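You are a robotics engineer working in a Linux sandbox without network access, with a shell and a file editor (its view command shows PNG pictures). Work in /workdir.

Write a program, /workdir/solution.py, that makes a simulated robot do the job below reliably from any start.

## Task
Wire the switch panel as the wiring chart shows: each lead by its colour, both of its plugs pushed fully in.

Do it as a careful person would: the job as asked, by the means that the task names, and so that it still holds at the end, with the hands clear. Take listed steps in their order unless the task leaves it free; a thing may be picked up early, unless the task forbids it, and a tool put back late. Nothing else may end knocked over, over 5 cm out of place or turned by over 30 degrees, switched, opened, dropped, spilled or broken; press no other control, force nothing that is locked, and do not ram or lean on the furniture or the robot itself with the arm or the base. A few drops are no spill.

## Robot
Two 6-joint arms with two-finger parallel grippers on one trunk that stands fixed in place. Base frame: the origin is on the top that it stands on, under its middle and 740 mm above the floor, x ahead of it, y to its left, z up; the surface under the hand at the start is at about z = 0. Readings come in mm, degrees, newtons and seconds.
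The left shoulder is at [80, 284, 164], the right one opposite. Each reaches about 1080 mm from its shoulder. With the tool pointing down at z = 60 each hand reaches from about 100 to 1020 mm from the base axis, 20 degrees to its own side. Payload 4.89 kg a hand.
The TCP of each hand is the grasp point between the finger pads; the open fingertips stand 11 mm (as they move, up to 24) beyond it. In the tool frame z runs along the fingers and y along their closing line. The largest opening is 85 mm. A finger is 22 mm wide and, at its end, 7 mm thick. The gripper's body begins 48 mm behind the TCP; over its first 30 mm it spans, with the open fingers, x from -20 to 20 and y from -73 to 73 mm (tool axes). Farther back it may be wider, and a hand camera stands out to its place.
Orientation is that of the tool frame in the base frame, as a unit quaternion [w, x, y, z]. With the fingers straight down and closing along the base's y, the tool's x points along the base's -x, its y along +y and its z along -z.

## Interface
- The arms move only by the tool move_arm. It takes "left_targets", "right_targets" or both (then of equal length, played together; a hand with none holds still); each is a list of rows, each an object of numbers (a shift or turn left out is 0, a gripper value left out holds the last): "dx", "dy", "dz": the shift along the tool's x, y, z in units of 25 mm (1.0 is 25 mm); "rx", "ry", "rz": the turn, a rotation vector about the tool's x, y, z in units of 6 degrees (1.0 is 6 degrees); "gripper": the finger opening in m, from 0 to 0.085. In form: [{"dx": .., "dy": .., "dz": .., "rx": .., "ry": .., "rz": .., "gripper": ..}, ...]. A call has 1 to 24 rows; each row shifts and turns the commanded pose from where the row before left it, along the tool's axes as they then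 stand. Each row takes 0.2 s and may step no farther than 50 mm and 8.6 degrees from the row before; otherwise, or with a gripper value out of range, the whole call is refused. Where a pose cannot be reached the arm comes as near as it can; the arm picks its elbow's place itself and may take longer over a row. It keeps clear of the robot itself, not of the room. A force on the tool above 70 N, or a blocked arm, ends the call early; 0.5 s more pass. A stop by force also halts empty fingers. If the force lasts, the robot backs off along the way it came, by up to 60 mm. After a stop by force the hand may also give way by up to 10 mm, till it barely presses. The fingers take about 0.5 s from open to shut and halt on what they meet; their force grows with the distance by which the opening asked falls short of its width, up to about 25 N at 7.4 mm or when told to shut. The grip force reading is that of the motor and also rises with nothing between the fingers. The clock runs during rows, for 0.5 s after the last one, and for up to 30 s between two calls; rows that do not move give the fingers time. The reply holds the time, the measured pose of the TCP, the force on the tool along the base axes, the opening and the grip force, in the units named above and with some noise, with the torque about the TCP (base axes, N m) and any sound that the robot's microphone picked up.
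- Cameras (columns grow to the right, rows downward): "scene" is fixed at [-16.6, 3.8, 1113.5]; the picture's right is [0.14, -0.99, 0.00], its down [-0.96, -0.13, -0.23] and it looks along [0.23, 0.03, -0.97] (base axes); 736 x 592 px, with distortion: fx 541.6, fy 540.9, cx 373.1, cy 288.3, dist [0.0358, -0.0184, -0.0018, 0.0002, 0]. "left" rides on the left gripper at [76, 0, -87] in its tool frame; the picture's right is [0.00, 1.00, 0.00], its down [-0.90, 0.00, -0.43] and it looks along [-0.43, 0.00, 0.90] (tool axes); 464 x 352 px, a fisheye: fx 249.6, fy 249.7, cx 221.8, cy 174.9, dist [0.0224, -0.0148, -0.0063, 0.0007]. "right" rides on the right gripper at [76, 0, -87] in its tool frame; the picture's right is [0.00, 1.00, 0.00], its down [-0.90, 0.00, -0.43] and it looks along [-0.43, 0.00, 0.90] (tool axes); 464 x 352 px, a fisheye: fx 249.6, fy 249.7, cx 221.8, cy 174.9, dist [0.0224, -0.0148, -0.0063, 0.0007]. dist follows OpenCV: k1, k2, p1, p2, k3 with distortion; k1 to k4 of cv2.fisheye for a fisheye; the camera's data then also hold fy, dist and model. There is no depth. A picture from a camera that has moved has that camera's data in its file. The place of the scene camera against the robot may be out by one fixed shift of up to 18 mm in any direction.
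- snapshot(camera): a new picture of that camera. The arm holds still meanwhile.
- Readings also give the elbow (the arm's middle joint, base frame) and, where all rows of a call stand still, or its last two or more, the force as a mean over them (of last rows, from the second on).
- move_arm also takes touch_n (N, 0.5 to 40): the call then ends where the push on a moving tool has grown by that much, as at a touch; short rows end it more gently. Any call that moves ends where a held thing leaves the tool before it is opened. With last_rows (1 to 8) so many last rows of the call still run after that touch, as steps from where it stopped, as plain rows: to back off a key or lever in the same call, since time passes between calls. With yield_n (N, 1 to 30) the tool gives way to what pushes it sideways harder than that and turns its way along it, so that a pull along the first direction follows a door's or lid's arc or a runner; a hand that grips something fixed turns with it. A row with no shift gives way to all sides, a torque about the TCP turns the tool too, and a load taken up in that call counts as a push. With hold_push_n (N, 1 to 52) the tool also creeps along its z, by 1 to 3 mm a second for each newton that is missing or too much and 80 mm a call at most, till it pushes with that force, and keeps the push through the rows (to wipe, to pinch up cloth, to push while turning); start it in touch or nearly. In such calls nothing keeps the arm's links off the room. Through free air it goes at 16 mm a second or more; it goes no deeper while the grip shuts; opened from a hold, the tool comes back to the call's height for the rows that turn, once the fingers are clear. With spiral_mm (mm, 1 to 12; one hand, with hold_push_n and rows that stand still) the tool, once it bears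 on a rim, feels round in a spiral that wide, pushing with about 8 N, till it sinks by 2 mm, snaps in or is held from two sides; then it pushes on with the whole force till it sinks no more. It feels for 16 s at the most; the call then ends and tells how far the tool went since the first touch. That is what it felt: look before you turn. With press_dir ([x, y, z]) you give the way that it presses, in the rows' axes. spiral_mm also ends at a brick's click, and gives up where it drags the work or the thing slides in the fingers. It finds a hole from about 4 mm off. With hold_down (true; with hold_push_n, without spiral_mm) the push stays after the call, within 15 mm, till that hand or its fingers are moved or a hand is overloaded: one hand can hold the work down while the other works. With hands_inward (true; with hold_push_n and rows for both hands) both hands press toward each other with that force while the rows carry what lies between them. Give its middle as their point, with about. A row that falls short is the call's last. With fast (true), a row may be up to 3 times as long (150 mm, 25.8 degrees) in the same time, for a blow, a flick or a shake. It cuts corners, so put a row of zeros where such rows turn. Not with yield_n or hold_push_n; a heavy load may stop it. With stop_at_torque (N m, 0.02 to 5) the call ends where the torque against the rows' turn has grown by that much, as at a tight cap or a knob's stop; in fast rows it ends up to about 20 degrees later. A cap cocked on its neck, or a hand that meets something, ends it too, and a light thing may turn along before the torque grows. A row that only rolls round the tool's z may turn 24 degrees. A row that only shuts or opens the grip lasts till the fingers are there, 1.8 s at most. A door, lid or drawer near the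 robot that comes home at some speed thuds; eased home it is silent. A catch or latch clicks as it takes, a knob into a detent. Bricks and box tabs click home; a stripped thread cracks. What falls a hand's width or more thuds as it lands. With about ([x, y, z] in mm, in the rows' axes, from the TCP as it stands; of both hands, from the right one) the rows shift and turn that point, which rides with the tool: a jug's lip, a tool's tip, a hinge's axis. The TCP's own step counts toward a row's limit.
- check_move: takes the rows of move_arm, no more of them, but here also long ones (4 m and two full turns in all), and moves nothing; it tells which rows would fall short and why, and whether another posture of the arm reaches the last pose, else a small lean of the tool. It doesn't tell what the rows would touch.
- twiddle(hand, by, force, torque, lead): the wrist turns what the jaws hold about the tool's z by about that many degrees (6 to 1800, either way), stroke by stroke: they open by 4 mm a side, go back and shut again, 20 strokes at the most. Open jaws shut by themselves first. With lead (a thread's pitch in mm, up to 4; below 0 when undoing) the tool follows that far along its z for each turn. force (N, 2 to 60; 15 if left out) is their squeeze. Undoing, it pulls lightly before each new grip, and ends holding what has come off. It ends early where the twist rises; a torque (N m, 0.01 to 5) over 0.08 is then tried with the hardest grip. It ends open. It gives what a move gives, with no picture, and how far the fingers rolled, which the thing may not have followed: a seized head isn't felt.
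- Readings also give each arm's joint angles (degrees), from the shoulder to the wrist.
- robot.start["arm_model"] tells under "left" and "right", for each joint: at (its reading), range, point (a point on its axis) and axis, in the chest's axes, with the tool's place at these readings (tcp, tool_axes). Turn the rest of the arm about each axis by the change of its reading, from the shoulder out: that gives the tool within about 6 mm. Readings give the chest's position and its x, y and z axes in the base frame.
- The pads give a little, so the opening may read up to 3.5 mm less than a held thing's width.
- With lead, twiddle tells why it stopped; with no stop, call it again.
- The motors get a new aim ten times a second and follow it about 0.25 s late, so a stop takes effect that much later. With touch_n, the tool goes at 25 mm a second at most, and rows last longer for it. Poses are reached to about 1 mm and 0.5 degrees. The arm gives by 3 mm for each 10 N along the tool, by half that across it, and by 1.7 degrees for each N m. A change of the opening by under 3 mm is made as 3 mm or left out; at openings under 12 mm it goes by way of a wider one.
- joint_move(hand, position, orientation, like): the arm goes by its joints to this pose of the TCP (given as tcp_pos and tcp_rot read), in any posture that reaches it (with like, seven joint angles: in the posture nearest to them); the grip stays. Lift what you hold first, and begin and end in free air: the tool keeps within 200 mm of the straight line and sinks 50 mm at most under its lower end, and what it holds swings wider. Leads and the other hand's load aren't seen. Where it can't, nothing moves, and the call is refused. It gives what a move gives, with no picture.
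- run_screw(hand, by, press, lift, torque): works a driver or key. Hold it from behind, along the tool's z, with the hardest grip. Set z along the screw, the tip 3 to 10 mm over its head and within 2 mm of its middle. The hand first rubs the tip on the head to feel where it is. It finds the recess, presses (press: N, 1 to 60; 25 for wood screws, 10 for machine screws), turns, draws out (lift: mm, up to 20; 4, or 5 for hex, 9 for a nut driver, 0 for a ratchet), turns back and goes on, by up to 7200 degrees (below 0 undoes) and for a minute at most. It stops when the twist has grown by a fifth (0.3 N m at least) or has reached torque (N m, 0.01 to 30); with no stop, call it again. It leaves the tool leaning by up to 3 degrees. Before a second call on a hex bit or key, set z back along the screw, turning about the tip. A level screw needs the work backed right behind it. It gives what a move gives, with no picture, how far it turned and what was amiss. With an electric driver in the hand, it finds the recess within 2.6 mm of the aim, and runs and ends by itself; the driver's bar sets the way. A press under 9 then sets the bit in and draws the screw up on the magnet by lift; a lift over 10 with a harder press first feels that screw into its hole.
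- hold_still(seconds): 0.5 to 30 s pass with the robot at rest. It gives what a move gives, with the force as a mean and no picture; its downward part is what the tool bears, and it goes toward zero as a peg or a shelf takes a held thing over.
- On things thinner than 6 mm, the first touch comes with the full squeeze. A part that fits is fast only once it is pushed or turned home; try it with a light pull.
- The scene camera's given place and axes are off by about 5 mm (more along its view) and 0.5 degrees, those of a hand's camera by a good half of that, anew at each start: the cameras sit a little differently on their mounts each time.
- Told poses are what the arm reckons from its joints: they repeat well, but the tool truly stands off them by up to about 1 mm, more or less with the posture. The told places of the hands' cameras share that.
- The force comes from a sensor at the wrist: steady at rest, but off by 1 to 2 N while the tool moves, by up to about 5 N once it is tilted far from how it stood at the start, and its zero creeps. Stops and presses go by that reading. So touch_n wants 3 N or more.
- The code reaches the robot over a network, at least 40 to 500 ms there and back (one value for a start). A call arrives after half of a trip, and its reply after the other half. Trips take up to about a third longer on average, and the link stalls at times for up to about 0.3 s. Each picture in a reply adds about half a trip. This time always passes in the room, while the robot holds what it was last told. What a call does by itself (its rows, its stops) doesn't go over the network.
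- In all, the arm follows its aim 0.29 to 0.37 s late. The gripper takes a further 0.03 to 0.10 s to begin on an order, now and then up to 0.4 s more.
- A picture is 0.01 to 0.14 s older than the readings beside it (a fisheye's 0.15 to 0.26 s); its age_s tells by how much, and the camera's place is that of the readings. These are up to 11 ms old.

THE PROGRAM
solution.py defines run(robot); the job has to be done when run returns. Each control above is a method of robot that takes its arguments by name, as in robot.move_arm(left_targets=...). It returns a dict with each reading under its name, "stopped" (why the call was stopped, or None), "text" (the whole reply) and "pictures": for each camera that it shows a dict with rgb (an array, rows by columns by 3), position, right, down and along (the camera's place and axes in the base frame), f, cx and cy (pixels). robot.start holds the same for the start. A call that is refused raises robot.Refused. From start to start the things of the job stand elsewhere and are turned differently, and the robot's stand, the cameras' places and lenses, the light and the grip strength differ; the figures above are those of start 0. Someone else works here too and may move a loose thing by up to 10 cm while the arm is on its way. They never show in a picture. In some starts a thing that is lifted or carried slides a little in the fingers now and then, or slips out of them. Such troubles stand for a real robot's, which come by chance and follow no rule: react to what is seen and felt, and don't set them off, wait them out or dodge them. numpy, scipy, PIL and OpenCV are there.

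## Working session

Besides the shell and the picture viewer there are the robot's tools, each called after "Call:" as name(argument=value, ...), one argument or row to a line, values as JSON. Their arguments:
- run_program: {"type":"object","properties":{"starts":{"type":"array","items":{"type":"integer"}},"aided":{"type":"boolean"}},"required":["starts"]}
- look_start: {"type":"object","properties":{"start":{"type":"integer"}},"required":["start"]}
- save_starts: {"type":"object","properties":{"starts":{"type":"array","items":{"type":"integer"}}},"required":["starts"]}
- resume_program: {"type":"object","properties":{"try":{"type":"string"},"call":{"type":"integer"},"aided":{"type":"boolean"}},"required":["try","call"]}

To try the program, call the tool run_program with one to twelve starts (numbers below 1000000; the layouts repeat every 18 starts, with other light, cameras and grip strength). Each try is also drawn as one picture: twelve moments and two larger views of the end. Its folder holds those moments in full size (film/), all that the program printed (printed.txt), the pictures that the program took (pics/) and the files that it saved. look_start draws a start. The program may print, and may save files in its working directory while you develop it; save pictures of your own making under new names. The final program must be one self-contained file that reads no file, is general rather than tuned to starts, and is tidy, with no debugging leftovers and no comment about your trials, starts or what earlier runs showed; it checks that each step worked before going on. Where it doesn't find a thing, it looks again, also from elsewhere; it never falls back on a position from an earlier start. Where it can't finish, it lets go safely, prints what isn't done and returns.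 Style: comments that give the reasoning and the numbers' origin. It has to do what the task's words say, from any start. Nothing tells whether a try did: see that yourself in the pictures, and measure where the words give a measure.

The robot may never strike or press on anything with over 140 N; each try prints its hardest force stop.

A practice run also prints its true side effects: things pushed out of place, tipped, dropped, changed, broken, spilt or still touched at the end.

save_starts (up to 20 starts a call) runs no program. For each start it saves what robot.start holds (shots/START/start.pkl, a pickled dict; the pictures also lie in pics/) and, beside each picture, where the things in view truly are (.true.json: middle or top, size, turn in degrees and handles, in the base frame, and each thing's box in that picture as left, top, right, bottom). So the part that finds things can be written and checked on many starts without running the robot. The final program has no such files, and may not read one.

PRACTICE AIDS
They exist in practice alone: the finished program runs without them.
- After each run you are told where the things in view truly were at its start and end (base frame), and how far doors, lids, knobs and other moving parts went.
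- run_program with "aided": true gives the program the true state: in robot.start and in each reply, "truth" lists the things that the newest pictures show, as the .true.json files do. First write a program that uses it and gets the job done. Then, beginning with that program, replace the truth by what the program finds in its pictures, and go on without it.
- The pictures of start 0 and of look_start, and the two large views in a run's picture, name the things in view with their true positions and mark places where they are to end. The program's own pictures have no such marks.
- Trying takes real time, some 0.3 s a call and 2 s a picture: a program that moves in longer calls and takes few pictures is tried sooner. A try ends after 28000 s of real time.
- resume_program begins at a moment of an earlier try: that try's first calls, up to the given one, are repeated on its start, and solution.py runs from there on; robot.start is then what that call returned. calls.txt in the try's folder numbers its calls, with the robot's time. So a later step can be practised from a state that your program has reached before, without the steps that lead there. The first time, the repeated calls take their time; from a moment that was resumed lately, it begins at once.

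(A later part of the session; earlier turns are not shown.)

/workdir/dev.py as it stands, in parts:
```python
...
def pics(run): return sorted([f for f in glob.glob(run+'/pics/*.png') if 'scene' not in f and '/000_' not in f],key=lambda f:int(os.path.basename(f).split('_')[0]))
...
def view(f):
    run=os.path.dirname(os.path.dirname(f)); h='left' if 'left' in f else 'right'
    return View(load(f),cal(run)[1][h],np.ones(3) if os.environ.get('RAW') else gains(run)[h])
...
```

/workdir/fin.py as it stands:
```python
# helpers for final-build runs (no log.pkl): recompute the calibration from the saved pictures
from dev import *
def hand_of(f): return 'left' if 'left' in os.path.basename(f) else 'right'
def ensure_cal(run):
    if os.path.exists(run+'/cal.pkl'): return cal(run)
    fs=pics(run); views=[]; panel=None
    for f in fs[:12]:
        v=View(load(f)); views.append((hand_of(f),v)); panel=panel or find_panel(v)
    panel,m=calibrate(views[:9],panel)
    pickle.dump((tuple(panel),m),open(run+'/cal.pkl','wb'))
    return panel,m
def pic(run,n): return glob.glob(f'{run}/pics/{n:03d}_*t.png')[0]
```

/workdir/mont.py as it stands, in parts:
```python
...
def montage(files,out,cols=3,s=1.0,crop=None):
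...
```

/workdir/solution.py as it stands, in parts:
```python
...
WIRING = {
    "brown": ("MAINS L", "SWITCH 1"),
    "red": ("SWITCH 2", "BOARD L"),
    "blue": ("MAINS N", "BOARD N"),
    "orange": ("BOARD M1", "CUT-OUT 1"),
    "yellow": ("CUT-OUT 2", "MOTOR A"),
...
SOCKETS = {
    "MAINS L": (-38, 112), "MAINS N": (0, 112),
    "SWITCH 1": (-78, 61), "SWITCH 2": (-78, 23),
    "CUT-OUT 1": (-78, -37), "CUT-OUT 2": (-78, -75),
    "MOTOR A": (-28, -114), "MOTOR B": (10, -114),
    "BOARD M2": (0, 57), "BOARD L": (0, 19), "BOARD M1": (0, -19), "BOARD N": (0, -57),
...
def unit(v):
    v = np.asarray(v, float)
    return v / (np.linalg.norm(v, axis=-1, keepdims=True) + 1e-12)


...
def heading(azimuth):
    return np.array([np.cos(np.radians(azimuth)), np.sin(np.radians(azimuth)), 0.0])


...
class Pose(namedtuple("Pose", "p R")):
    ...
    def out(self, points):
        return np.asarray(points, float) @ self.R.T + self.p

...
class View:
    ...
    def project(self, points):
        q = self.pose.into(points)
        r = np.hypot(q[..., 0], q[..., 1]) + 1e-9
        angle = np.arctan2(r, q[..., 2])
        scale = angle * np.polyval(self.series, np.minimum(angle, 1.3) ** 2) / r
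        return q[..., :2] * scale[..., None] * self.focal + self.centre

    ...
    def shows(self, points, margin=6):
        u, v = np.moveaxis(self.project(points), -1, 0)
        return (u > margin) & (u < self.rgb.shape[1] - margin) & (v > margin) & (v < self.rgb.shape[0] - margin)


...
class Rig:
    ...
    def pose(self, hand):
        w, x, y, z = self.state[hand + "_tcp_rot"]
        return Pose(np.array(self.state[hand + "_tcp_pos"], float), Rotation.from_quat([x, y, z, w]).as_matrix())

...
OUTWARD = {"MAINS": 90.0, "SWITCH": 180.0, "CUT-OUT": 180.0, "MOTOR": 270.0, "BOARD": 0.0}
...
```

Call:
run_program(
  starts=[110171,235107,180505,875793,360652,97566,884960,220386,359782,108017,418403,855133],
)

```text
start 110171: the program ran to its end; ended at 1202 s after 557 calls; force stops 0; side effects: none; picture: runs/055_start110171/film.png
truly, at the start (base frame, mm): brown lead middle [205.0, 440.0, 3.0]; brown plug middle [232.0, 359.0, 6.0], turned -54.0 degrees; brown plug middle [269.0, 383.0, 6.0], turned -62.0 degrees; red lead middle [103.0, -249.0, 3.0]; red plug middle [107.0, -163.0, 6.0], turned -107.0 degrees; red plug middle [149.0, -177.0, 6.0], turned -105.0 degrees; blue lead middle [286.0, 359.0, 3.0]; blue plug middle [307.0, 276.0, 6.0], turned -59.0 degrees; blue plug middle [345.0, 297.0, 6.0], turned -64.0 degrees; orange lead middle [238.0, -227.0, 3.0]; orange plug middle [260.0, -144.0, 6.0], turned -125.0 degrees; orange plug middle [298.0, -166.0, 6.0], turned -121.0 degrees; yellow lead middle [476.0, 358.0, 3.0]; yellow plug middle [442.0, 279.0, 6.0], turned -99.0 degrees; yellow plug middle [486.0, 273.0, 6.0], turned -104.0 degrees; purple lead middle [439.0, -280.0, 3.0]
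truly, at the end (base frame, mm): brown lead middle [288.0, 165.0, 122.0]; brown plug middle [263.0, 131.0, 41.0], turned -50.0 degrees; brown plug middle [303.0, 182.0, 41.0], turned -19.0 degrees; red lead middle [303.0, 55.0, 58.0]; red plug middle [263.0, 93.0, 41.0], turned -6.0 degrees; red plug middle [341.0, 89.0, 41.0], turned 88.0 degrees; blue lead middle [308.0, 95.0, 76.0]; blue plug middle [341.0, 13.0, 41.0], turned -47.0 degrees; blue plug middle [341.0, 182.0, 41.0], turned 89.0 degrees; orange lead middle [286.0, 79.0, 77.0]; orange plug middle [341.0, 51.0, 41.0], turned -179.0 degrees; orange plug middle [263.0, 33.0, 41.0], turned -7.0 degrees; yellow lead middle [308.0, 10.0, 99.0]; yellow plug middle [263.0, -5.0, 41.0], turned 160.0 degrees; yellow plug middle [313.0, -44.0, 41.0], turned -65.0 degrees; purple lead middle [364.0, 43.0, 90.0]
blue lead: the plug was not caught by its faces
purple lead: stopped in row 9 (right hand): the held thing left the tool; the commanded pose is now the measured one
brown lead: the plug did not go into MAINS L
All six leads are wired.

start 235107: the program ran to its end; ended at 1298 s after 596 calls; force stops 0; side effects: none; picture: runs/055_start235107/film.png
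truly, at the start (base frame, mm): brown lead middle [258.0, 299.0, 3.0]; brown plug middle [190.0, 247.0, 6.0], turned -127.0 degrees; brown plug middle [225.0, 220.0, 6.0], turned -129.0 degrees; red lead middle [233.0, -337.0, 3.0]; red plug middle [174.0, -275.0, 6.0], turned -61.0 degrees; red plug middle [212.0, -254.0, 6.0], turned -59.0 degrees; blue lead middle [308.0, 300.0, 6.0]; blue plug middle [275.0, 218.0, 6.0], turned -100.0 degrees; blue plug middle [319.0, 218.0, 6.0], turned 72.0 degrees; orange lead middle [336.0, -396.0, 3.0]; orange plug middle [283.0, -328.0, 6.0], turned -73.0 degrees; orange plug middle [324.0, -311.0, 6.0], turned -69.0 degrees; yellow lead middle [366.0, 277.0, 4.0]; yellow plug middle [381.0, 192.0, 6.0], turned -25.0 degrees; yellow plug middle [420.0, 211.0, 6.0], turned -21.0 degrees; purple lead middle [463.0, -395.0, 3.0]
truly, at the end (base frame, mm): brown lead middle [254.0, 88.0, 78.0]; brown plug middle [263.0, 31.0, 41.0], turned -139.0 degrees; brown plug middle [303.0, 82.0, 41.0], turned 71.0 degrees; red lead middle [304.0, -54.0, 67.0]; red plug middle [263.0, -7.0, 41.0], turned -33.0 degrees; red plug middle [341.0, -11.0, 41.0], turned 179.0 degrees; blue lead middle [310.0, -5.0, 67.0]; blue plug middle [341.0, -87.0, 41.0], turned -45.0 degrees; blue plug middle [341.0, 82.0, 41.0], turned 90.0 degrees; orange lead middle [288.0, -18.0, 66.0]; orange plug middle [341.0, -49.0, 41.0], turned -175.0 degrees; orange plug middle [263.0, -67.0, 41.0], turned 7.0 degrees; yellow lead middle [305.0, -94.0, 105.0]; yellow plug middle [263.0, -105.0, 41.0], turned -109.0 degrees; yellow plug middle [313.0, -144.0, 41.0], turned 116.0 degrees; purple lead middle [368.0, -59.0, 93.0]
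yellow lead: the plug was not caught by its faces
yellow lead: the plug did not go into CUT-OUT 2
All six leads are wired.

start 180505: the program ran to its end; ended at 1003 s after 461 calls; force stops 0; side effects: none; picture: runs/055_start180505/film.png
truly, at the start (base frame, mm): brown lead middle [144.0, 189.0, 3.0]; brown plug middle [119.0, 107.0, 6.0], turned -89.0 degrees; brown plug middle [163.0, 106.0, 6.0], turned -97.0 degrees; red lead middle [169.0, -315.0, 3.0]; red plug middle [149.0, -232.0, 6.0], turned -92.0 degrees; red plug middle [193.0, -233.0, 6.0], turned -90.0 degrees; blue lead middle [312.0, 312.0, 3.0]; blue plug middle [308.0, 226.0, 6.0], turned -76.0 degrees; blue plug middle [351.0, 235.0, 6.0], turned -81.0 degrees; orange lead middle [276.0, -364.0, 3.0]; orange plug middle [230.0, -292.0, 6.0], turned -78.0 degrees; orange plug middle [272.0, -279.0, 6.0], turned -74.0 degrees; yellow lead middle [383.0, 254.0, 3.0]; yellow plug middle [359.0, 171.0, 6.0], turned -98.0 degrees; yellow plug middle [403.0, 171.0, 6.0], turned -97.0 degrees; purple lead middle [464.0, -377.0, 3.0]
truly, at the end (base frame, mm): brown lead middle [318.0, 39.0, 101.0]; brown plug middle [303.0, 82.0, 41.0], turned 71.0 degrees; brown plug middle [263.0, 31.0, 41.0], turned -139.0 degrees; red lead middle [302.0, 16.0, 49.0]; red plug middle [341.0, -11.0, 41.0], turned -92.0 degrees; red plug middle [263.0, -7.0, 41.0], turned -31.0 degrees; blue lead middle [367.0, -1.0, 81.0]; blue plug middle [341.0, 82.0, 41.0], turned 90.0 degrees; blue plug middle [341.0, -87.0, 41.0], turned -46.0 degrees; orange lead middle [290.0, -17.0, 88.0]; orange plug middle [341.0, -49.0, 41.0], turned -175.0 degrees; orange plug middle [263.0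, -67.0, 41.0], turned 6.0 degrees; yellow lead middle [308.0, -89.0, 99.0]; yellow plug middle [263.0, -105.0, 41.0], turned 161.0 degrees; yellow plug middle [313.0, -144.0, 41.0], turned -64.0 degrees; purple lead middle [369.0, -59.0, 91.0]
All six leads are wired.

start 875793: the program ran to its end; ended at 1095 s after 477 calls; force stops 0; side effects: none; picture: runs/055_start875793/film.png
truly, at the start (base frame, mm): brown lead middle [211.0, 297.0, 4.0]; brown plug middle [146.0, 240.0, 6.0], turned -73.0 degrees; brown plug middle [183.0, 216.0, 6.0], turned -74.0 degrees; red lead middle [123.0, -196.0, 3.0]; red plug middle [80.0, -122.0, 6.0], turned -75.0 degrees; red plug middle [122.0, -110.0, 6.0], turned -73.0 degrees; blue lead middle [243.0, 332.0, 3.0]; blue plug middle [255.0, 248.0, 6.0], turned -67.0 degrees; blue plug middle [296.0, 265.0, 6.0], turned -68.0 degrees; orange lead middle [260.0, -304.0, 3.0]; orange plug middle [222.0, -227.0, 6.0], turned -84.0 degrees; orange plug middle [265.0, -218.0, 6.0], turned -80.0 degrees; yellow lead middle [444.0, 307.0, 3.0]; yellow plug middle [457.0, 222.0, 6.0], turned -68.0 degrees; yellow plug middle [497.0, 239.0, 6.0], turned -73.0 degrees; purple lead middle [402.0, -327.0, 3.0]
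truly, at the end (base frame, mm): brown lead middle [304.0, 96.0, 117.0]; brown plug middle [303.0, 132.0, 41.0], turned 146.0 degrees; brown plug middle [263.0, 81.0, 41.0], turned 101.0 degrees; red lead middle [309.0, 80.0, 66.0]; red plug middle [341.0, 39.0, 41.0], turned 177.0 degrees; red plug middle [263.0, 43.0, 41.0], turned 0.0 degrees; blue lead middle [308.0, 45.0, 80.0]; blue plug middle [341.0, -37.0, 41.0], turned -46.0 degrees; blue plug middle [341.0, 132.0, 41.0], turned 89.0 degrees; orange lead middle [291.0, 35.0, 78.0]; orange plug middle [341.0, 1.0, 41.0], turned -176.0 degrees; orange plug middle [263.0, -17.0, 41.0], turned 21.0 degrees; yellow lead middle [311.0, -40.0, 94.0]; yellow plug middle [263.0, -55.0, 41.0], turned 146.0 degrees; yellow plug middle [313.0, -94.0, 41.0], turned -64.0 degrees; purple lead middle [314.0, -8.0, 85.0]
brown lead: the plug was not caught by its faces
All six leads are wired.

start 360652: the program ran to its end; ended at 1114 s after 462 calls; force stops 0; side effects: none; picture: runs/055_start360652/film.png
truly, at the start (base frame, mm): brown lead middle [144.0, 199.0, 3.0]; brown plug middle [120.0, 116.0, 6.0], turned -88.0 degrees; brown plug middle [164.0, 115.0, 6.0], turned -96.0 degrees; red lead middle [230.0, -316.0, 3.0]; red plug middle [219.0, -231.0, 6.0], turned -98.0 degrees; red plug middle [263.0, -237.0, 6.0], turned -96.0 degrees; blue lead middle [303.0, 311.0, 3.0]; blue plug middle [287.0, 227.0, 6.0], turned -84.0 degrees; blue plug middle [330.0, 230.0, 6.0], turned -89.0 degrees; orange lead middle [343.0, -314.0, 3.0]; orange plug middle [310.0, -234.0, 6.0], turned -88.0 degrees; orange plug middle [354.0, -228.0, 6.0], turned -84.0 degrees; yellow lead middle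 [405.0, 259.0, 3.0]; yellow plug middle [412.0, 174.0, 6.0], turned -72.0 degrees; yellow plug middle [453.0, 188.0, 6.0], turned -76.0 degrees; purple lead middle [427.0, -349.0, 3.0]
truly, at the end (base frame, mm): brown lead middle [315.0, 38.0, 104.0]; brown plug middle [303.0, 82.0, 41.0], turned 71.0 degrees; brown plug middle [263.0, 31.0, 41.0], turned -139.0 degrees; red lead middle [304.0, -52.0, 59.0]; red plug middle [263.0, -7.0, 41.0], turned -32.0 degrees; red plug middle [341.0, -11.0, 41.0], turned 178.0 degrees; blue lead middle [309.0, -4.0, 70.0]; blue plug middle [341.0, -87.0, 41.0], turned -45.0 degrees; blue plug middle [341.0, 82.0, 41.0], turned 90.0 degrees; orange lead middle [286.0, -21.0, 74.0]; orange plug middle [341.0, -49.0, 41.0], turned -176.0 degrees; orange plug middle [263.0, -67.0, 41.0], turned 7.0 degrees; yellow lead middle [261.0, -150.0, 99.0]; yellow plug middle [313.0, -144.0, 41.0], turned -64.0 degrees; yellow plug middle [263.0, -105.0, 41.0], turned 161.0 degrees; purple lead middle [369.0, -58.0, 90.0]
All six leads are wired.

start 97566: the program ran to its end; ended at 1068 s after 454 calls; force stops 0; side effects: none; picture: runs/055_start97566/film.png
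truly, at the start (base frame, mm): brown lead middle [136.0, 237.0, 3.0]; brown plug middle [170.0, 159.0, 6.0], turned -49.0 degrees; brown plug middle [205.0, 186.0, 6.0], turned -56.0 degrees; red lead middle [275.0, -351.0, 3.0]; red plug middle [214.0, -290.0, 6.0], turned -12.0 degrees; red plug middle [252.0, -268.0, 6.0], turned 76.0 degrees; blue lead middle [281.0, 335.0, 3.0]; blue plug middle [258.0, 252.0, 6.0], turned -89.0 degrees; blue plug middle [302.0, 251.0, 6.0], turned -94.0 degrees; orange lead middle [291.0, -354.0, 5.0]; orange plug middle [300.0, -269.0, 6.0], turned -111.0 degrees; orange plug middle [341.0, -285.0, 6.0], turned -3.0 degrees; yellow lead middle [396.0, 325.0, 3.0]; yellow plug middle [402.0, 240.0, 6.0], turned -72.0 degrees; yellow plug middle [444.0, 254.0, 6.0], turned -77.0 degrees; purple lead middle [548.0, -307.0, 3.0]
truly, at the end (base frame, mm): brown lead middle [320.0, 37.0, 97.0]; brown plug middle [303.0, 82.0, 41.0], turned 71.0 degrees; brown plug middle [263.0, 31.0, 41.0], turned -139.0 degrees; red lead middle [300.0, -55.0, 73.0]; red plug middle [263.0, -7.0, 41.0], turned -32.0 degrees; red plug middle [341.0, -11.0, 41.0], turned 179.0 degrees; blue lead middle [308.0, -5.0, 75.0]; blue plug middle [341.0, -87.0, 41.0], turned -46.0 degrees; blue plug middle [341.0, 82.0, 41.0], turned 90.0 degrees; orange lead middle [292.0, -23.0, 69.0]; orange plug middle [341.0, -49.0, 41.0], turned 6.0 degrees; orange plug middle [263.0, -67.0, 41.0], turned -173.0 degrees; yellow lead middle [262.0, -148.0, 102.0]; yellow plug middle [313.0, -144.0, 41.0], turned -64.0 degrees; yellow plug middle [263.0, -105.0, 41.0], turned 162.0 degrees; purple lead middle [369.0, -59.0, 91.0]
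All six leads are wired.

start 884960: the program ran to its end; ended at 984 s after 463 calls; force stops 0; side effects: none; picture: runs/055_start884960/film.png
truly, at the start (base frame, mm): brown lead middle [150.0, 216.0, 3.0]; brown plug middle [108.0, 141.0, 6.0], turned -101.0 degrees; brown plug middle [151.0, 130.0, 6.0], turned -109.0 degrees; red lead middle [195.0, -341.0, 3.0]; red plug middle [204.0, -255.0, 6.0], turned -111.0 degrees; red plug middle [245.0, -271.0, 6.0], turned -109.0 degrees; blue lead middle [296.0, 257.0, 3.0]; blue plug middle [286.0, 172.0, 6.0], turned -80.0 degrees; blue plug middle [329.0, 178.0, 6.0], turned -85.0 degrees; orange lead middle [305.0, -359.0, 3.0]; orange plug middle [285.0, -276.0, 6.0], turned -97.0 degrees; orange plug middle [329.0, -277.0, 6.0], turned -93.0 degrees; yellow lead middle [486.0, 243.0, 3.0]; yellow plug middle [467.0, 160.0, 6.0], turned -90.0 degrees; yellow plug middle [511.0, 161.0, 6.0], turned -94.0 degrees; purple lead middle [427.0, -326.0, 3.0]
truly, at the end (base frame, mm): brown lead middle [320.0, 36.0, 95.0]; brown plug middle [303.0, 82.0, 41.0], turned 71.0 degrees; brown plug middle [263.0, 31.0, 41.0], turned -140.0 degrees; red lead middle [300.0, -54.0, 66.0]; red plug middle [263.0, -7.0, 41.0], turned -33.0 degrees; red plug middle [341.0, -11.0, 41.0], turned 179.0 degrees; blue lead middle [310.0, -5.0, 67.0]; blue plug middle [341.0, -87.0, 41.0], turned -45.0 degrees; blue plug middle [341.0, 82.0, 41.0], turned 90.0 degrees; orange lead middle [288.0, -18.0, 88.0]; orange plug middle [341.0, -49.0, 41.0], turned -174.0 degrees; orange plug middle [263.0, -67.0, 41.0], turned 6.0 degrees; yellow lead middle [262.0, -149.0, 101.0]; yellow plug middle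 [313.0, -144.0, 41.0], turned -64.0 degrees; yellow plug middle [263.0, -105.0, 41.0], turned 161.0 degrees; purple lead middle [371.0, -58.0, 83.0]
All six leads are wired.

start 220386: the program ran to its end; ended at 1146 s after 482 calls; force stops 0; side effects: none; picture: runs/055_start220386/film.png
truly, at the start (base frame, mm): brown lead middle [143.0, 267.0, 3.0]; brown plug middle [108.0, 189.0, 6.0], turned -96.0 degrees; brown plug middle [152.0, 182.0, 6.0], turned -104.0 degrees; red lead middle [145.0, -262.0, 3.0]; red plug middle [149.0, -176.0, 6.0], turned -108.0 degrees; red plug middle [191.0, -189.0, 6.0], turned -106.0 degrees; blue lead middle [299.0, 380.0, 3.0]; blue plug middle [261.0, 303.0, 6.0], turned -99.0 degrees; blue plug middle [305.0, 295.0, 6.0], turned -104.0 degrees; orange lead middle [264.0, -216.0, 3.0]; orange plug middle [235.0, -135.0, 6.0], turned -91.0 degrees; orange plug middle [279.0, -131.0, 6.0], turned -87.0 degrees; yellow lead middle [435.0, 414.0, 3.0]; yellow plug middle [401.0, 336.0, 6.0], turned -100.0 degrees; yellow plug middle [445.0, 329.0, 6.0], turned -105.0 degrees; purple lead middle [458.0, -291.0, 3.0]
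truly, at the end (base frame, mm): brown lead middle [312.0, 126.0, 73.0]; brown plug middle [303.0, 182.0, 41.0], turned -18.0 degrees; brown plug middle [263.0, 131.0, 41.0], turned -154.0 degrees; red lead middle [306.0, 126.0, 59.0]; red plug middle [341.0, 89.0, 41.0], turned -91.0 degrees; red plug middle [263.0, 93.0, 41.0], turned -1.0 degrees; blue lead middle [308.0, 95.0, 81.0]; blue plug middle [341.0, 13.0, 41.0], turned -46.0 degrees; blue plug middle [341.0, 182.0, 41.0], turned 89.0 degrees; orange lead middle [299.0, 2.0, 79.0]; orange plug middle [263.0, 33.0, 41.0], turned -10.0 degrees; orange plug middle [341.0, 51.0, 41.0], turned -174.0 degrees; yellow lead middle [306.0, 9.0, 102.0]; yellow plug middle [263.0, -5.0, 41.0], turned 161.0 degrees; yellow plug middle [313.0, -44.0, 41.0], turned -64.0 degrees; purple lead middle [371.0, 42.0, 87.0]
All six leads are wired.

start 359782: the program ran to its end; ended at 976 s after 466 calls; force stops 0; side effects: none; picture: runs/055_start359782/film.png
truly, at the start (base frame, mm): brown lead middle [108.0, 251.0, 3.0]; brown plug middle [76.0, 171.0, 6.0], turned -94.0 degrees; brown plug middle [120.0, 166.0, 6.0], turned -102.0 degrees; red lead middle [205.0, -361.0, 3.0]; red plug middle [149.0, -297.0, 6.0], turned -64.0 degrees; red plug middle [188.0, -277.0, 6.0], turned -62.0 degrees; blue lead middle [262.0, 281.0, 3.0]; blue plug middle [260.0, 196.0, 6.0], turned -74.0 degrees; blue plug middle [303.0, 206.0, 6.0], turned -79.0 degrees; orange lead middle [279.0, -336.0, 3.0]; orange plug middle [255.0, -254.0, 6.0], turned -94.0 degrees; orange plug middle [299.0, -253.0, 6.0], turned -90.0 degrees; yellow lead middle [388.0, 295.0, 3.0]; yellow plug middle [398.0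, 210.0, 6.0], turned -69.0 degrees; yellow plug middle [439.0, 226.0, 6.0], turned -74.0 degrees; purple lead middle [428.0, -395.0, 3.0]
truly, at the end (base frame, mm): brown lead middle [320.0, 37.0, 95.0]; brown plug middle [303.0, 82.0, 41.0], turned 73.0 degrees; brown plug middle [263.0, 31.0, 41.0], turned -139.0 degrees; red lead middle [303.0, -53.0, 63.0]; red plug middle [263.0, -7.0, 41.0], turned -34.0 degrees; red plug middle [341.0, -11.0, 41.0], turned 179.0 degrees; blue lead middle [309.0, -4.0, 69.0]; blue plug middle [341.0, -87.0, 41.0], turned -46.0 degrees; blue plug middle [341.0, 82.0, 41.0], turned 89.0 degrees; orange lead middle [287.0, -21.0, 73.0]; orange plug middle [341.0, -49.0, 41.0], turned -176.0 degrees; orange plug middle [263.0, -67.0, 41.0], turned 6.0 degrees; yellow lead middle [261.0, -151.0, 97.0]; yellow plug middle [313.0, -144.0, 41.0], turned -64.0 degrees; yellow plug middle [263.0, -105.0, 41.0], turned 161.0 degrees; purple lead middle [314.0, -58.0, 82.0]
All six leads are wired.

start 108017: the program ran to its end; ended at 1183 s after 496 calls; force stops 0; side effects: none; picture: runs/055_start108017/film.png
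truly, at the start (base frame, mm): brown lead middle [238.0, 278.0, 3.0]; brown plug middle [177.0, 221.0, 6.0], turned -128.0 degrees; brown plug middle [212.0, 195.0, 6.0], turned -132.0 degrees; red lead middle [93.0, -225.0, 3.0]; red plug middle [74.0, -141.0, 6.0], turned -92.0 degrees; red plug middle [118.0, -143.0, 6.0], turned -90.0 degrees; blue lead middle [301.0, 328.0, 3.0]; blue plug middle [270.0, 248.0, 6.0], turned -93.0 degrees; blue plug middle [314.0, 243.0, 6.0], turned -99.0 degrees; orange lead middle [302.0, -374.0, 3.0]; orange plug middle [306.0, -288.0, 6.0], turned -113.0 degrees; orange plug middle [348.0, -302.0, 6.0], turned -110.0 degrees; yellow lead middle [405.0, 321.0, 3.0]; yellow plug middle [418.0, 236.0, 6.0], turned -67.0 degrees; yellow plug middle [458.0, 254.0, 6.0], turned -72.0 degrees; purple lead middle [407.0, -358.0, 3.0]
truly, at the end (base frame, mm): brown lead middle [255.0, 83.0, 96.0]; brown plug middle [263.0, 31.0, 41.0], turned -154.0 degrees; brown plug middle [303.0, 82.0, 41.0], turned 71.0 degrees; red lead middle [298.0, -53.0, 72.0]; red plug middle [263.0, -7.0, 41.0], turned -32.0 degrees; red plug middle [341.0, -11.0, 41.0], turned 179.0 degrees; blue lead middle [309.0, -5.0, 70.0]; blue plug middle [341.0, -87.0, 41.0], turned -45.0 degrees; blue plug middle [341.0, 82.0, 41.0], turned 90.0 degrees; orange lead middle [287.0, -20.0, 73.0]; orange plug middle [341.0, -49.0, 41.0], turned -175.0 degrees; orange plug middle [263.0, -67.0, 41.0], turned 7.0 degrees; yellow lead middle [261.0, -152.0, 96.0]; yellow plug middle [313.0, -144.0, 41.0], turned -64.0 degrees; yellow plug middle [263.0, -105.0, 41.0], turned 161.0 degrees; purple lead middle [314.0, -58.0, 77.0]
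red lead: a plug slipped out of the fingers
purple lead: a plug slipped out of the fingers
All six leads are wired.

start 418403: the program ran to its end; ended at 1208 s after 493 calls; force stops 0; side effects: none; picture: runs/055_start418403/film.png
truly, at the start (base frame, mm): brown lead middle [205.0, 440.0, 3.0]; brown plug middle [232.0, 359.0, 6.0], turned -54.0 degrees; brown plug middle [269.0, 383.0, 6.0], turned -62.0 degrees; red lead middle [103.0, -249.0, 3.0]; red plug middle [107.0, -163.0, 6.0], turned -107.0 degrees; red plug middle [149.0, -177.0, 6.0], turned -105.0 degrees; blue lead middle [286.0, 359.0, 3.0]; blue plug middle [307.0, 276.0, 6.0], turned -59.0 degrees; blue plug middle [345.0, 297.0, 6.0], turned -64.0 degrees; orange lead middle [238.0, -227.0, 3.0]; orange plug middle [260.0, -144.0, 6.0], turned -125.0 degrees; orange plug middle [298.0, -166.0, 6.0], turned -121.0 degrees; yellow lead middle [476.0, 358.0, 3.0]; yellow plug middle [442.0, 279.0, 6.0], turned -99.0 degrees; yellow plug middle [486.0, 273.0, 6.0], turned -104.0 degrees; purple lead middle [439.0, -280.0, 3.0]
truly, at the end (base frame, mm): brown lead middle [291.0, 167.0, 121.0]; brown plug middle [263.0, 131.0, 41.0], turned -64.0 degrees; brown plug middle [303.0, 182.0, 41.0], turned -19.0 degrees; red lead middle [304.0, 56.0, 60.0]; red plug middle [263.0, 93.0, 41.0], turned -2.0 degrees; red plug middle [341.0, 89.0, 41.0], turned 89.0 degrees; blue lead middle [308.0, 96.0, 79.0]; blue plug middle [341.0, 13.0, 41.0], turned -46.0 degrees; blue plug middle [341.0, 182.0, 41.0], turned 90.0 degrees; orange lead middle [289.0, 82.0, 80.0]; orange plug middle [341.0, 51.0, 41.0], turned -174.0 degrees; orange plug middle [263.0, 33.0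, 41.0], turned -8.0 degrees; yellow lead middle [307.0, 11.0, 99.0]; yellow plug middle [263.0, -5.0, 41.0], turned 161.0 degrees; yellow plug middle [313.0, -44.0, 41.0], turned -64.0 degrees; purple lead middle [371.0, 42.0, 84.0]
brown lead: the plug was not caught by its faces
All six leads are wired.

start 855133: the program ran to its end; ended at 1190 s after 483 calls; force stops 0; side effects: none; picture: runs/055_start855133/film.png
truly, at the start (base frame, mm): brown lead middle [152.0, 275.0, 3.0]; brown plug middle [122.0, 194.0, 6.0], turned -92.0 degrees; brown plug middle [166.0, 191.0, 6.0], turned -100.0 degrees; red lead middle [167.0, -258.0, 3.0]; red plug middle [154.0, -173.0, 6.0], turned -97.0 degrees; red plug middle [198.0, -178.0, 6.0], turned -95.0 degrees; blue lead middle [261.0, 280.0, 3.0]; blue plug middle [219.0, 206.0, 6.0], turned -103.0 degrees; blue plug middle [261.0, 194.0, 6.0], turned -108.0 degrees; orange lead middle [290.0, -386.0, 3.0]; orange plug middle [307.0, -302.0, 6.0], turned -122.0 degrees; orange plug middle [347.0, -322.0, 6.0], turned -118.0 degrees; yellow lead middle [419.0, 288.0, 3.0]; yellow plug middle [374.0, 216.0, 6.0], turned -108.0 degrees; yellow plug middle [416.0, 203.0, 6.0], turned -113.0 degrees; purple lead middle [457.0, -367.0, 3.0]
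truly, at the end (base frame, mm): brown lead middle [309.0, 29.0, 77.0]; brown plug middle [303.0, 82.0, 41.0], turned -18.0 degrees; brown plug middle [263.0, 31.0, 41.0], turned -139.0 degrees; red lead middle [311.0, 29.0, 69.0]; red plug middle [341.0, -11.0, 41.0], turned 178.0 degrees; red plug middle [263.0, -7.0, 41.0], turned -30.0 degrees; blue lead middle [308.0, -6.0, 79.0]; blue plug middle [341.0, -87.0, 41.0], turned -46.0 degrees; blue plug middle [341.0, 82.0, 41.0], turned 90.0 degrees; orange lead middle [300.0, -97.0, 77.0]; orange plug middle [263.0, -67.0, 41.0], turned 5.0 degrees; orange plug middle [341.0, -49.0, 41.0], turned -173.0 degrees; yellow lead middle [307.0, -89.0, 99.0]; yellow plug middle [263.0, -105.0, 41.0], turned 161.0 degrees; yellow plug middle [313.0, -144.0, 41.0], turned -64.0 degrees; purple lead middle [314.0, -58.0, 84.0]
blue lead: a plug slipped out of the fingers
All six leads are wired.
```

```bash
cd /workdir; cp solution.py solution_055.py; cp -r src src_055; cat > purple2.py <<'EOF'
# close views of the two purple plugs from the inspection pictures of final-build runs
from fin import *
tiles=[]
for run in sorted(sum([glob.glob('runs/'+a) for a in sys.argv[1:]],[])):
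    panel,_=ensure_cal(run); vs=[view(f) for f in pics(run)[-12:]]
    vs=[v for v in vs if abs(v.told.out(280*np.array([0,-np.sin(.234),np.cos(.234)]))[2]-42)<6]
    for s in WIRING['purple']:
        seat=panel.out((*SOCKETS[s],42)); out=panel.R@heading(OUTWARD[s.split()[0]])
        v=max([v for v in vs if v.shows(seat,30)],key=lambda v:unit((v.pose.p-seat)*(1,1,0))@out)
        c=cv2.getRectSubPix(v.rgb.astype(np.uint8),(80,56),tuple(map(float,v.project(seat)+(12,0))))
        c=cv2.resize(c,None,fx=3,fy=3,interpolation=cv2.INTER_CUBIC)[::-1,::-1,::-1].copy()
        cv2.putText(c,run.split('start')[1]+' '+s,(3,14),0,.5,(0,255,255),1); tiles.append(c)
montage(tiles,'v/a.png',6,1.0)
EOF
python3 purple2.py '055_*'
```

```text
(no output)
```

View /workdir/v/a.png

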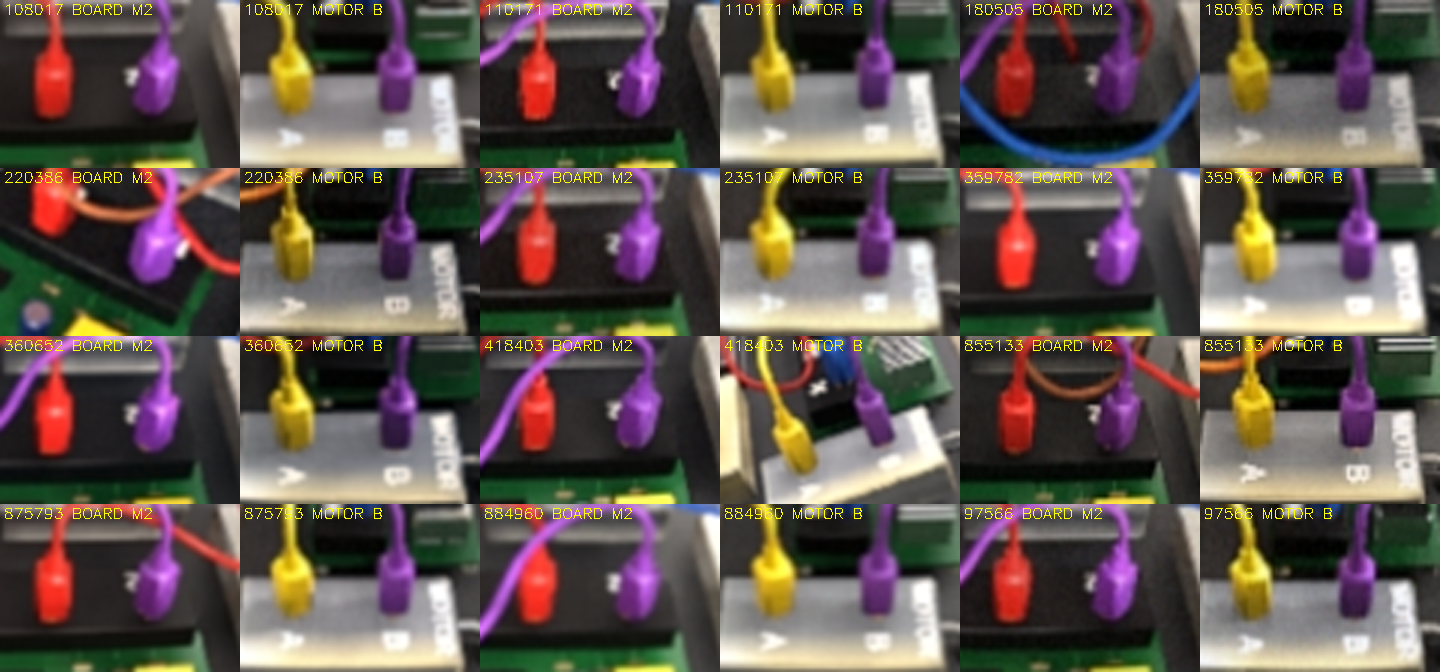

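```bash
cd /workdir && cmp solution.py solution_055.py && echo identical && wc -l solution.py && python3 -c "import ast;ast.parse(open('solution.py').read());print('parses')" && grep -n -E "open\(|pickle|np\.load|imread|imwrite|\.save\(|truth" solution.py; sed -n 1,110p solution.py
```

```text
identical
1578 solution.py
parses
"""Wire the switch panel as its chart shows.

The plugs lie flat and the sockets face up, so a plug cannot go in as it was picked up. One hand
therefore lifts a lead, the other takes the plug that then hangs pin down, and the first lets go and
takes its own plug in the same way. Both plugs are pushed in before either hand lets go, so that no
loose end trails over the panel. At the end every plug is looked at, and pressed again if in doubt.

All seeing is done with the hand cameras, which are first calibrated: their mounts on the panel's
sockets, their colours on the chart's paper.
Where there is a choice of poses, its "merit" is counted in mm of clearance: the weights say
how much clearance a shorter way or a plainer grasp is worth.
"""
import itertools
from collections import namedtuple
from contextlib import contextmanager

import cv2
import numpy as np
from scipy.optimize import least_squares, linear_sum_assignment
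from scipy.spatial import cKDTree
from scipy.spatial.transform import Rotation

# Lengths are in mm, angles in degrees, forces in N.

# The legend of the wiring chart.
WIRING = {
    "brown": ("MAINS L", "SWITCH 1"),
    "red": ("SWITCH 2", "BOARD L"),
    "blue": ("MAINS N", "BOARD N"),
    "orange": ("BOARD M1", "CUT-OUT 1"),
    "yellow": ("CUT-OUT 2", "MOTOR A"),
    "purple": ("BOARD M2", "MOTOR B"),
}
COLOUR_AT = {socket: colour for colour, sockets in WIRING.items() for socket in sockets}

# The panel, triangulated from hand-camera pictures. Its frame lies on the bench
# under the middle of the BOARD row, x toward the chart, y toward MAINS.
SOCKET_TOP = 30.0
SOCKETS = {
    "MAINS L": (-38, 112), "MAINS N": (0, 112),
    "SWITCH 1": (-78, 61), "SWITCH 2": (-78, 23),
    "CUT-OUT 1": (-78, -37), "CUT-OUT 2": (-78, -75),
    "MOTOR A": (-28, -114), "MOTOR B": (10, -114),
    "BOARD M2": (0, 57), "BOARD L": (0, 19), "BOARD M1": (0, -19), "BOARD N": (0, -57),
}
SOCKET_POINTS = np.array([(x, y, SOCKET_TOP) for x, y in SOCKETS.values()])
# The switch's red rocker must not be pressed. It and the yellow and blue capacitors could pass for plugs.
ROCKER = (-104, 42, 20)
DECOYS = [ROCKER, (34, 57, 24), (35, 33, 24)]

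# A plug: its width as the gripper reads it, and the ends of its body and of its boot
# as the pictures give them, along its axis from the middle of the body.
PLUG_WIDTH = 12.0
PLUG_FACE = 12.0
PLUG_BOOT = -22.0

# The shut fingertips and the hand camera in the tool frame, from the robot's description.
FINGERTIP = np.array([0.0, 0.0, 23.5])
CAMERA = np.array([76.0, 0.0, -87.0])

HANDS = ("left", "right")
SIDE = {"left": 1.0, "right": -1.0}
OTHER = {"left": "right", "right": "left"}
UP = np.array([0.0, 0.0, 1.0])


class Trouble(Exception):
    """A step did not work; the caller decides how to go on."""


@contextmanager
def reported(subject):
    """Print a trouble and go on after the block."""
    try:
        yield
    except Trouble as trouble:
        print(f"{subject}: {trouble}")


# ---------------------------------------------------------------- geometry

def unit(v):
    v = np.asarray(v, float)
    return v / (np.linalg.norm(v, axis=-1, keepdims=True) + 1e-12)


def wrap(angle, period=360.0):
    return (angle + period / 2) % period - period / 2


def heading(azimuth):
    return np.array([np.cos(np.radians(azimuth)), np.sin(np.radians(azimuth)), 0.0])


def azimuth_of(v):
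    return float(np.degrees(np.arctan2(v[1], v[0])))


def turn(vector):
    """Rotation matrix of a rotation vector in degrees."""
    return cv2.Rodrigues(np.radians(np.asarray(vector, float)))[0]


def turn_vector(matrix):
    return np.degrees(Rotation.from_matrix(matrix).as_rotvec())


def grid(xs, ys, z):
    return np.stack(np.broadcast_arrays(xs[:, None], ys[None, :], float(z)), -1)
```

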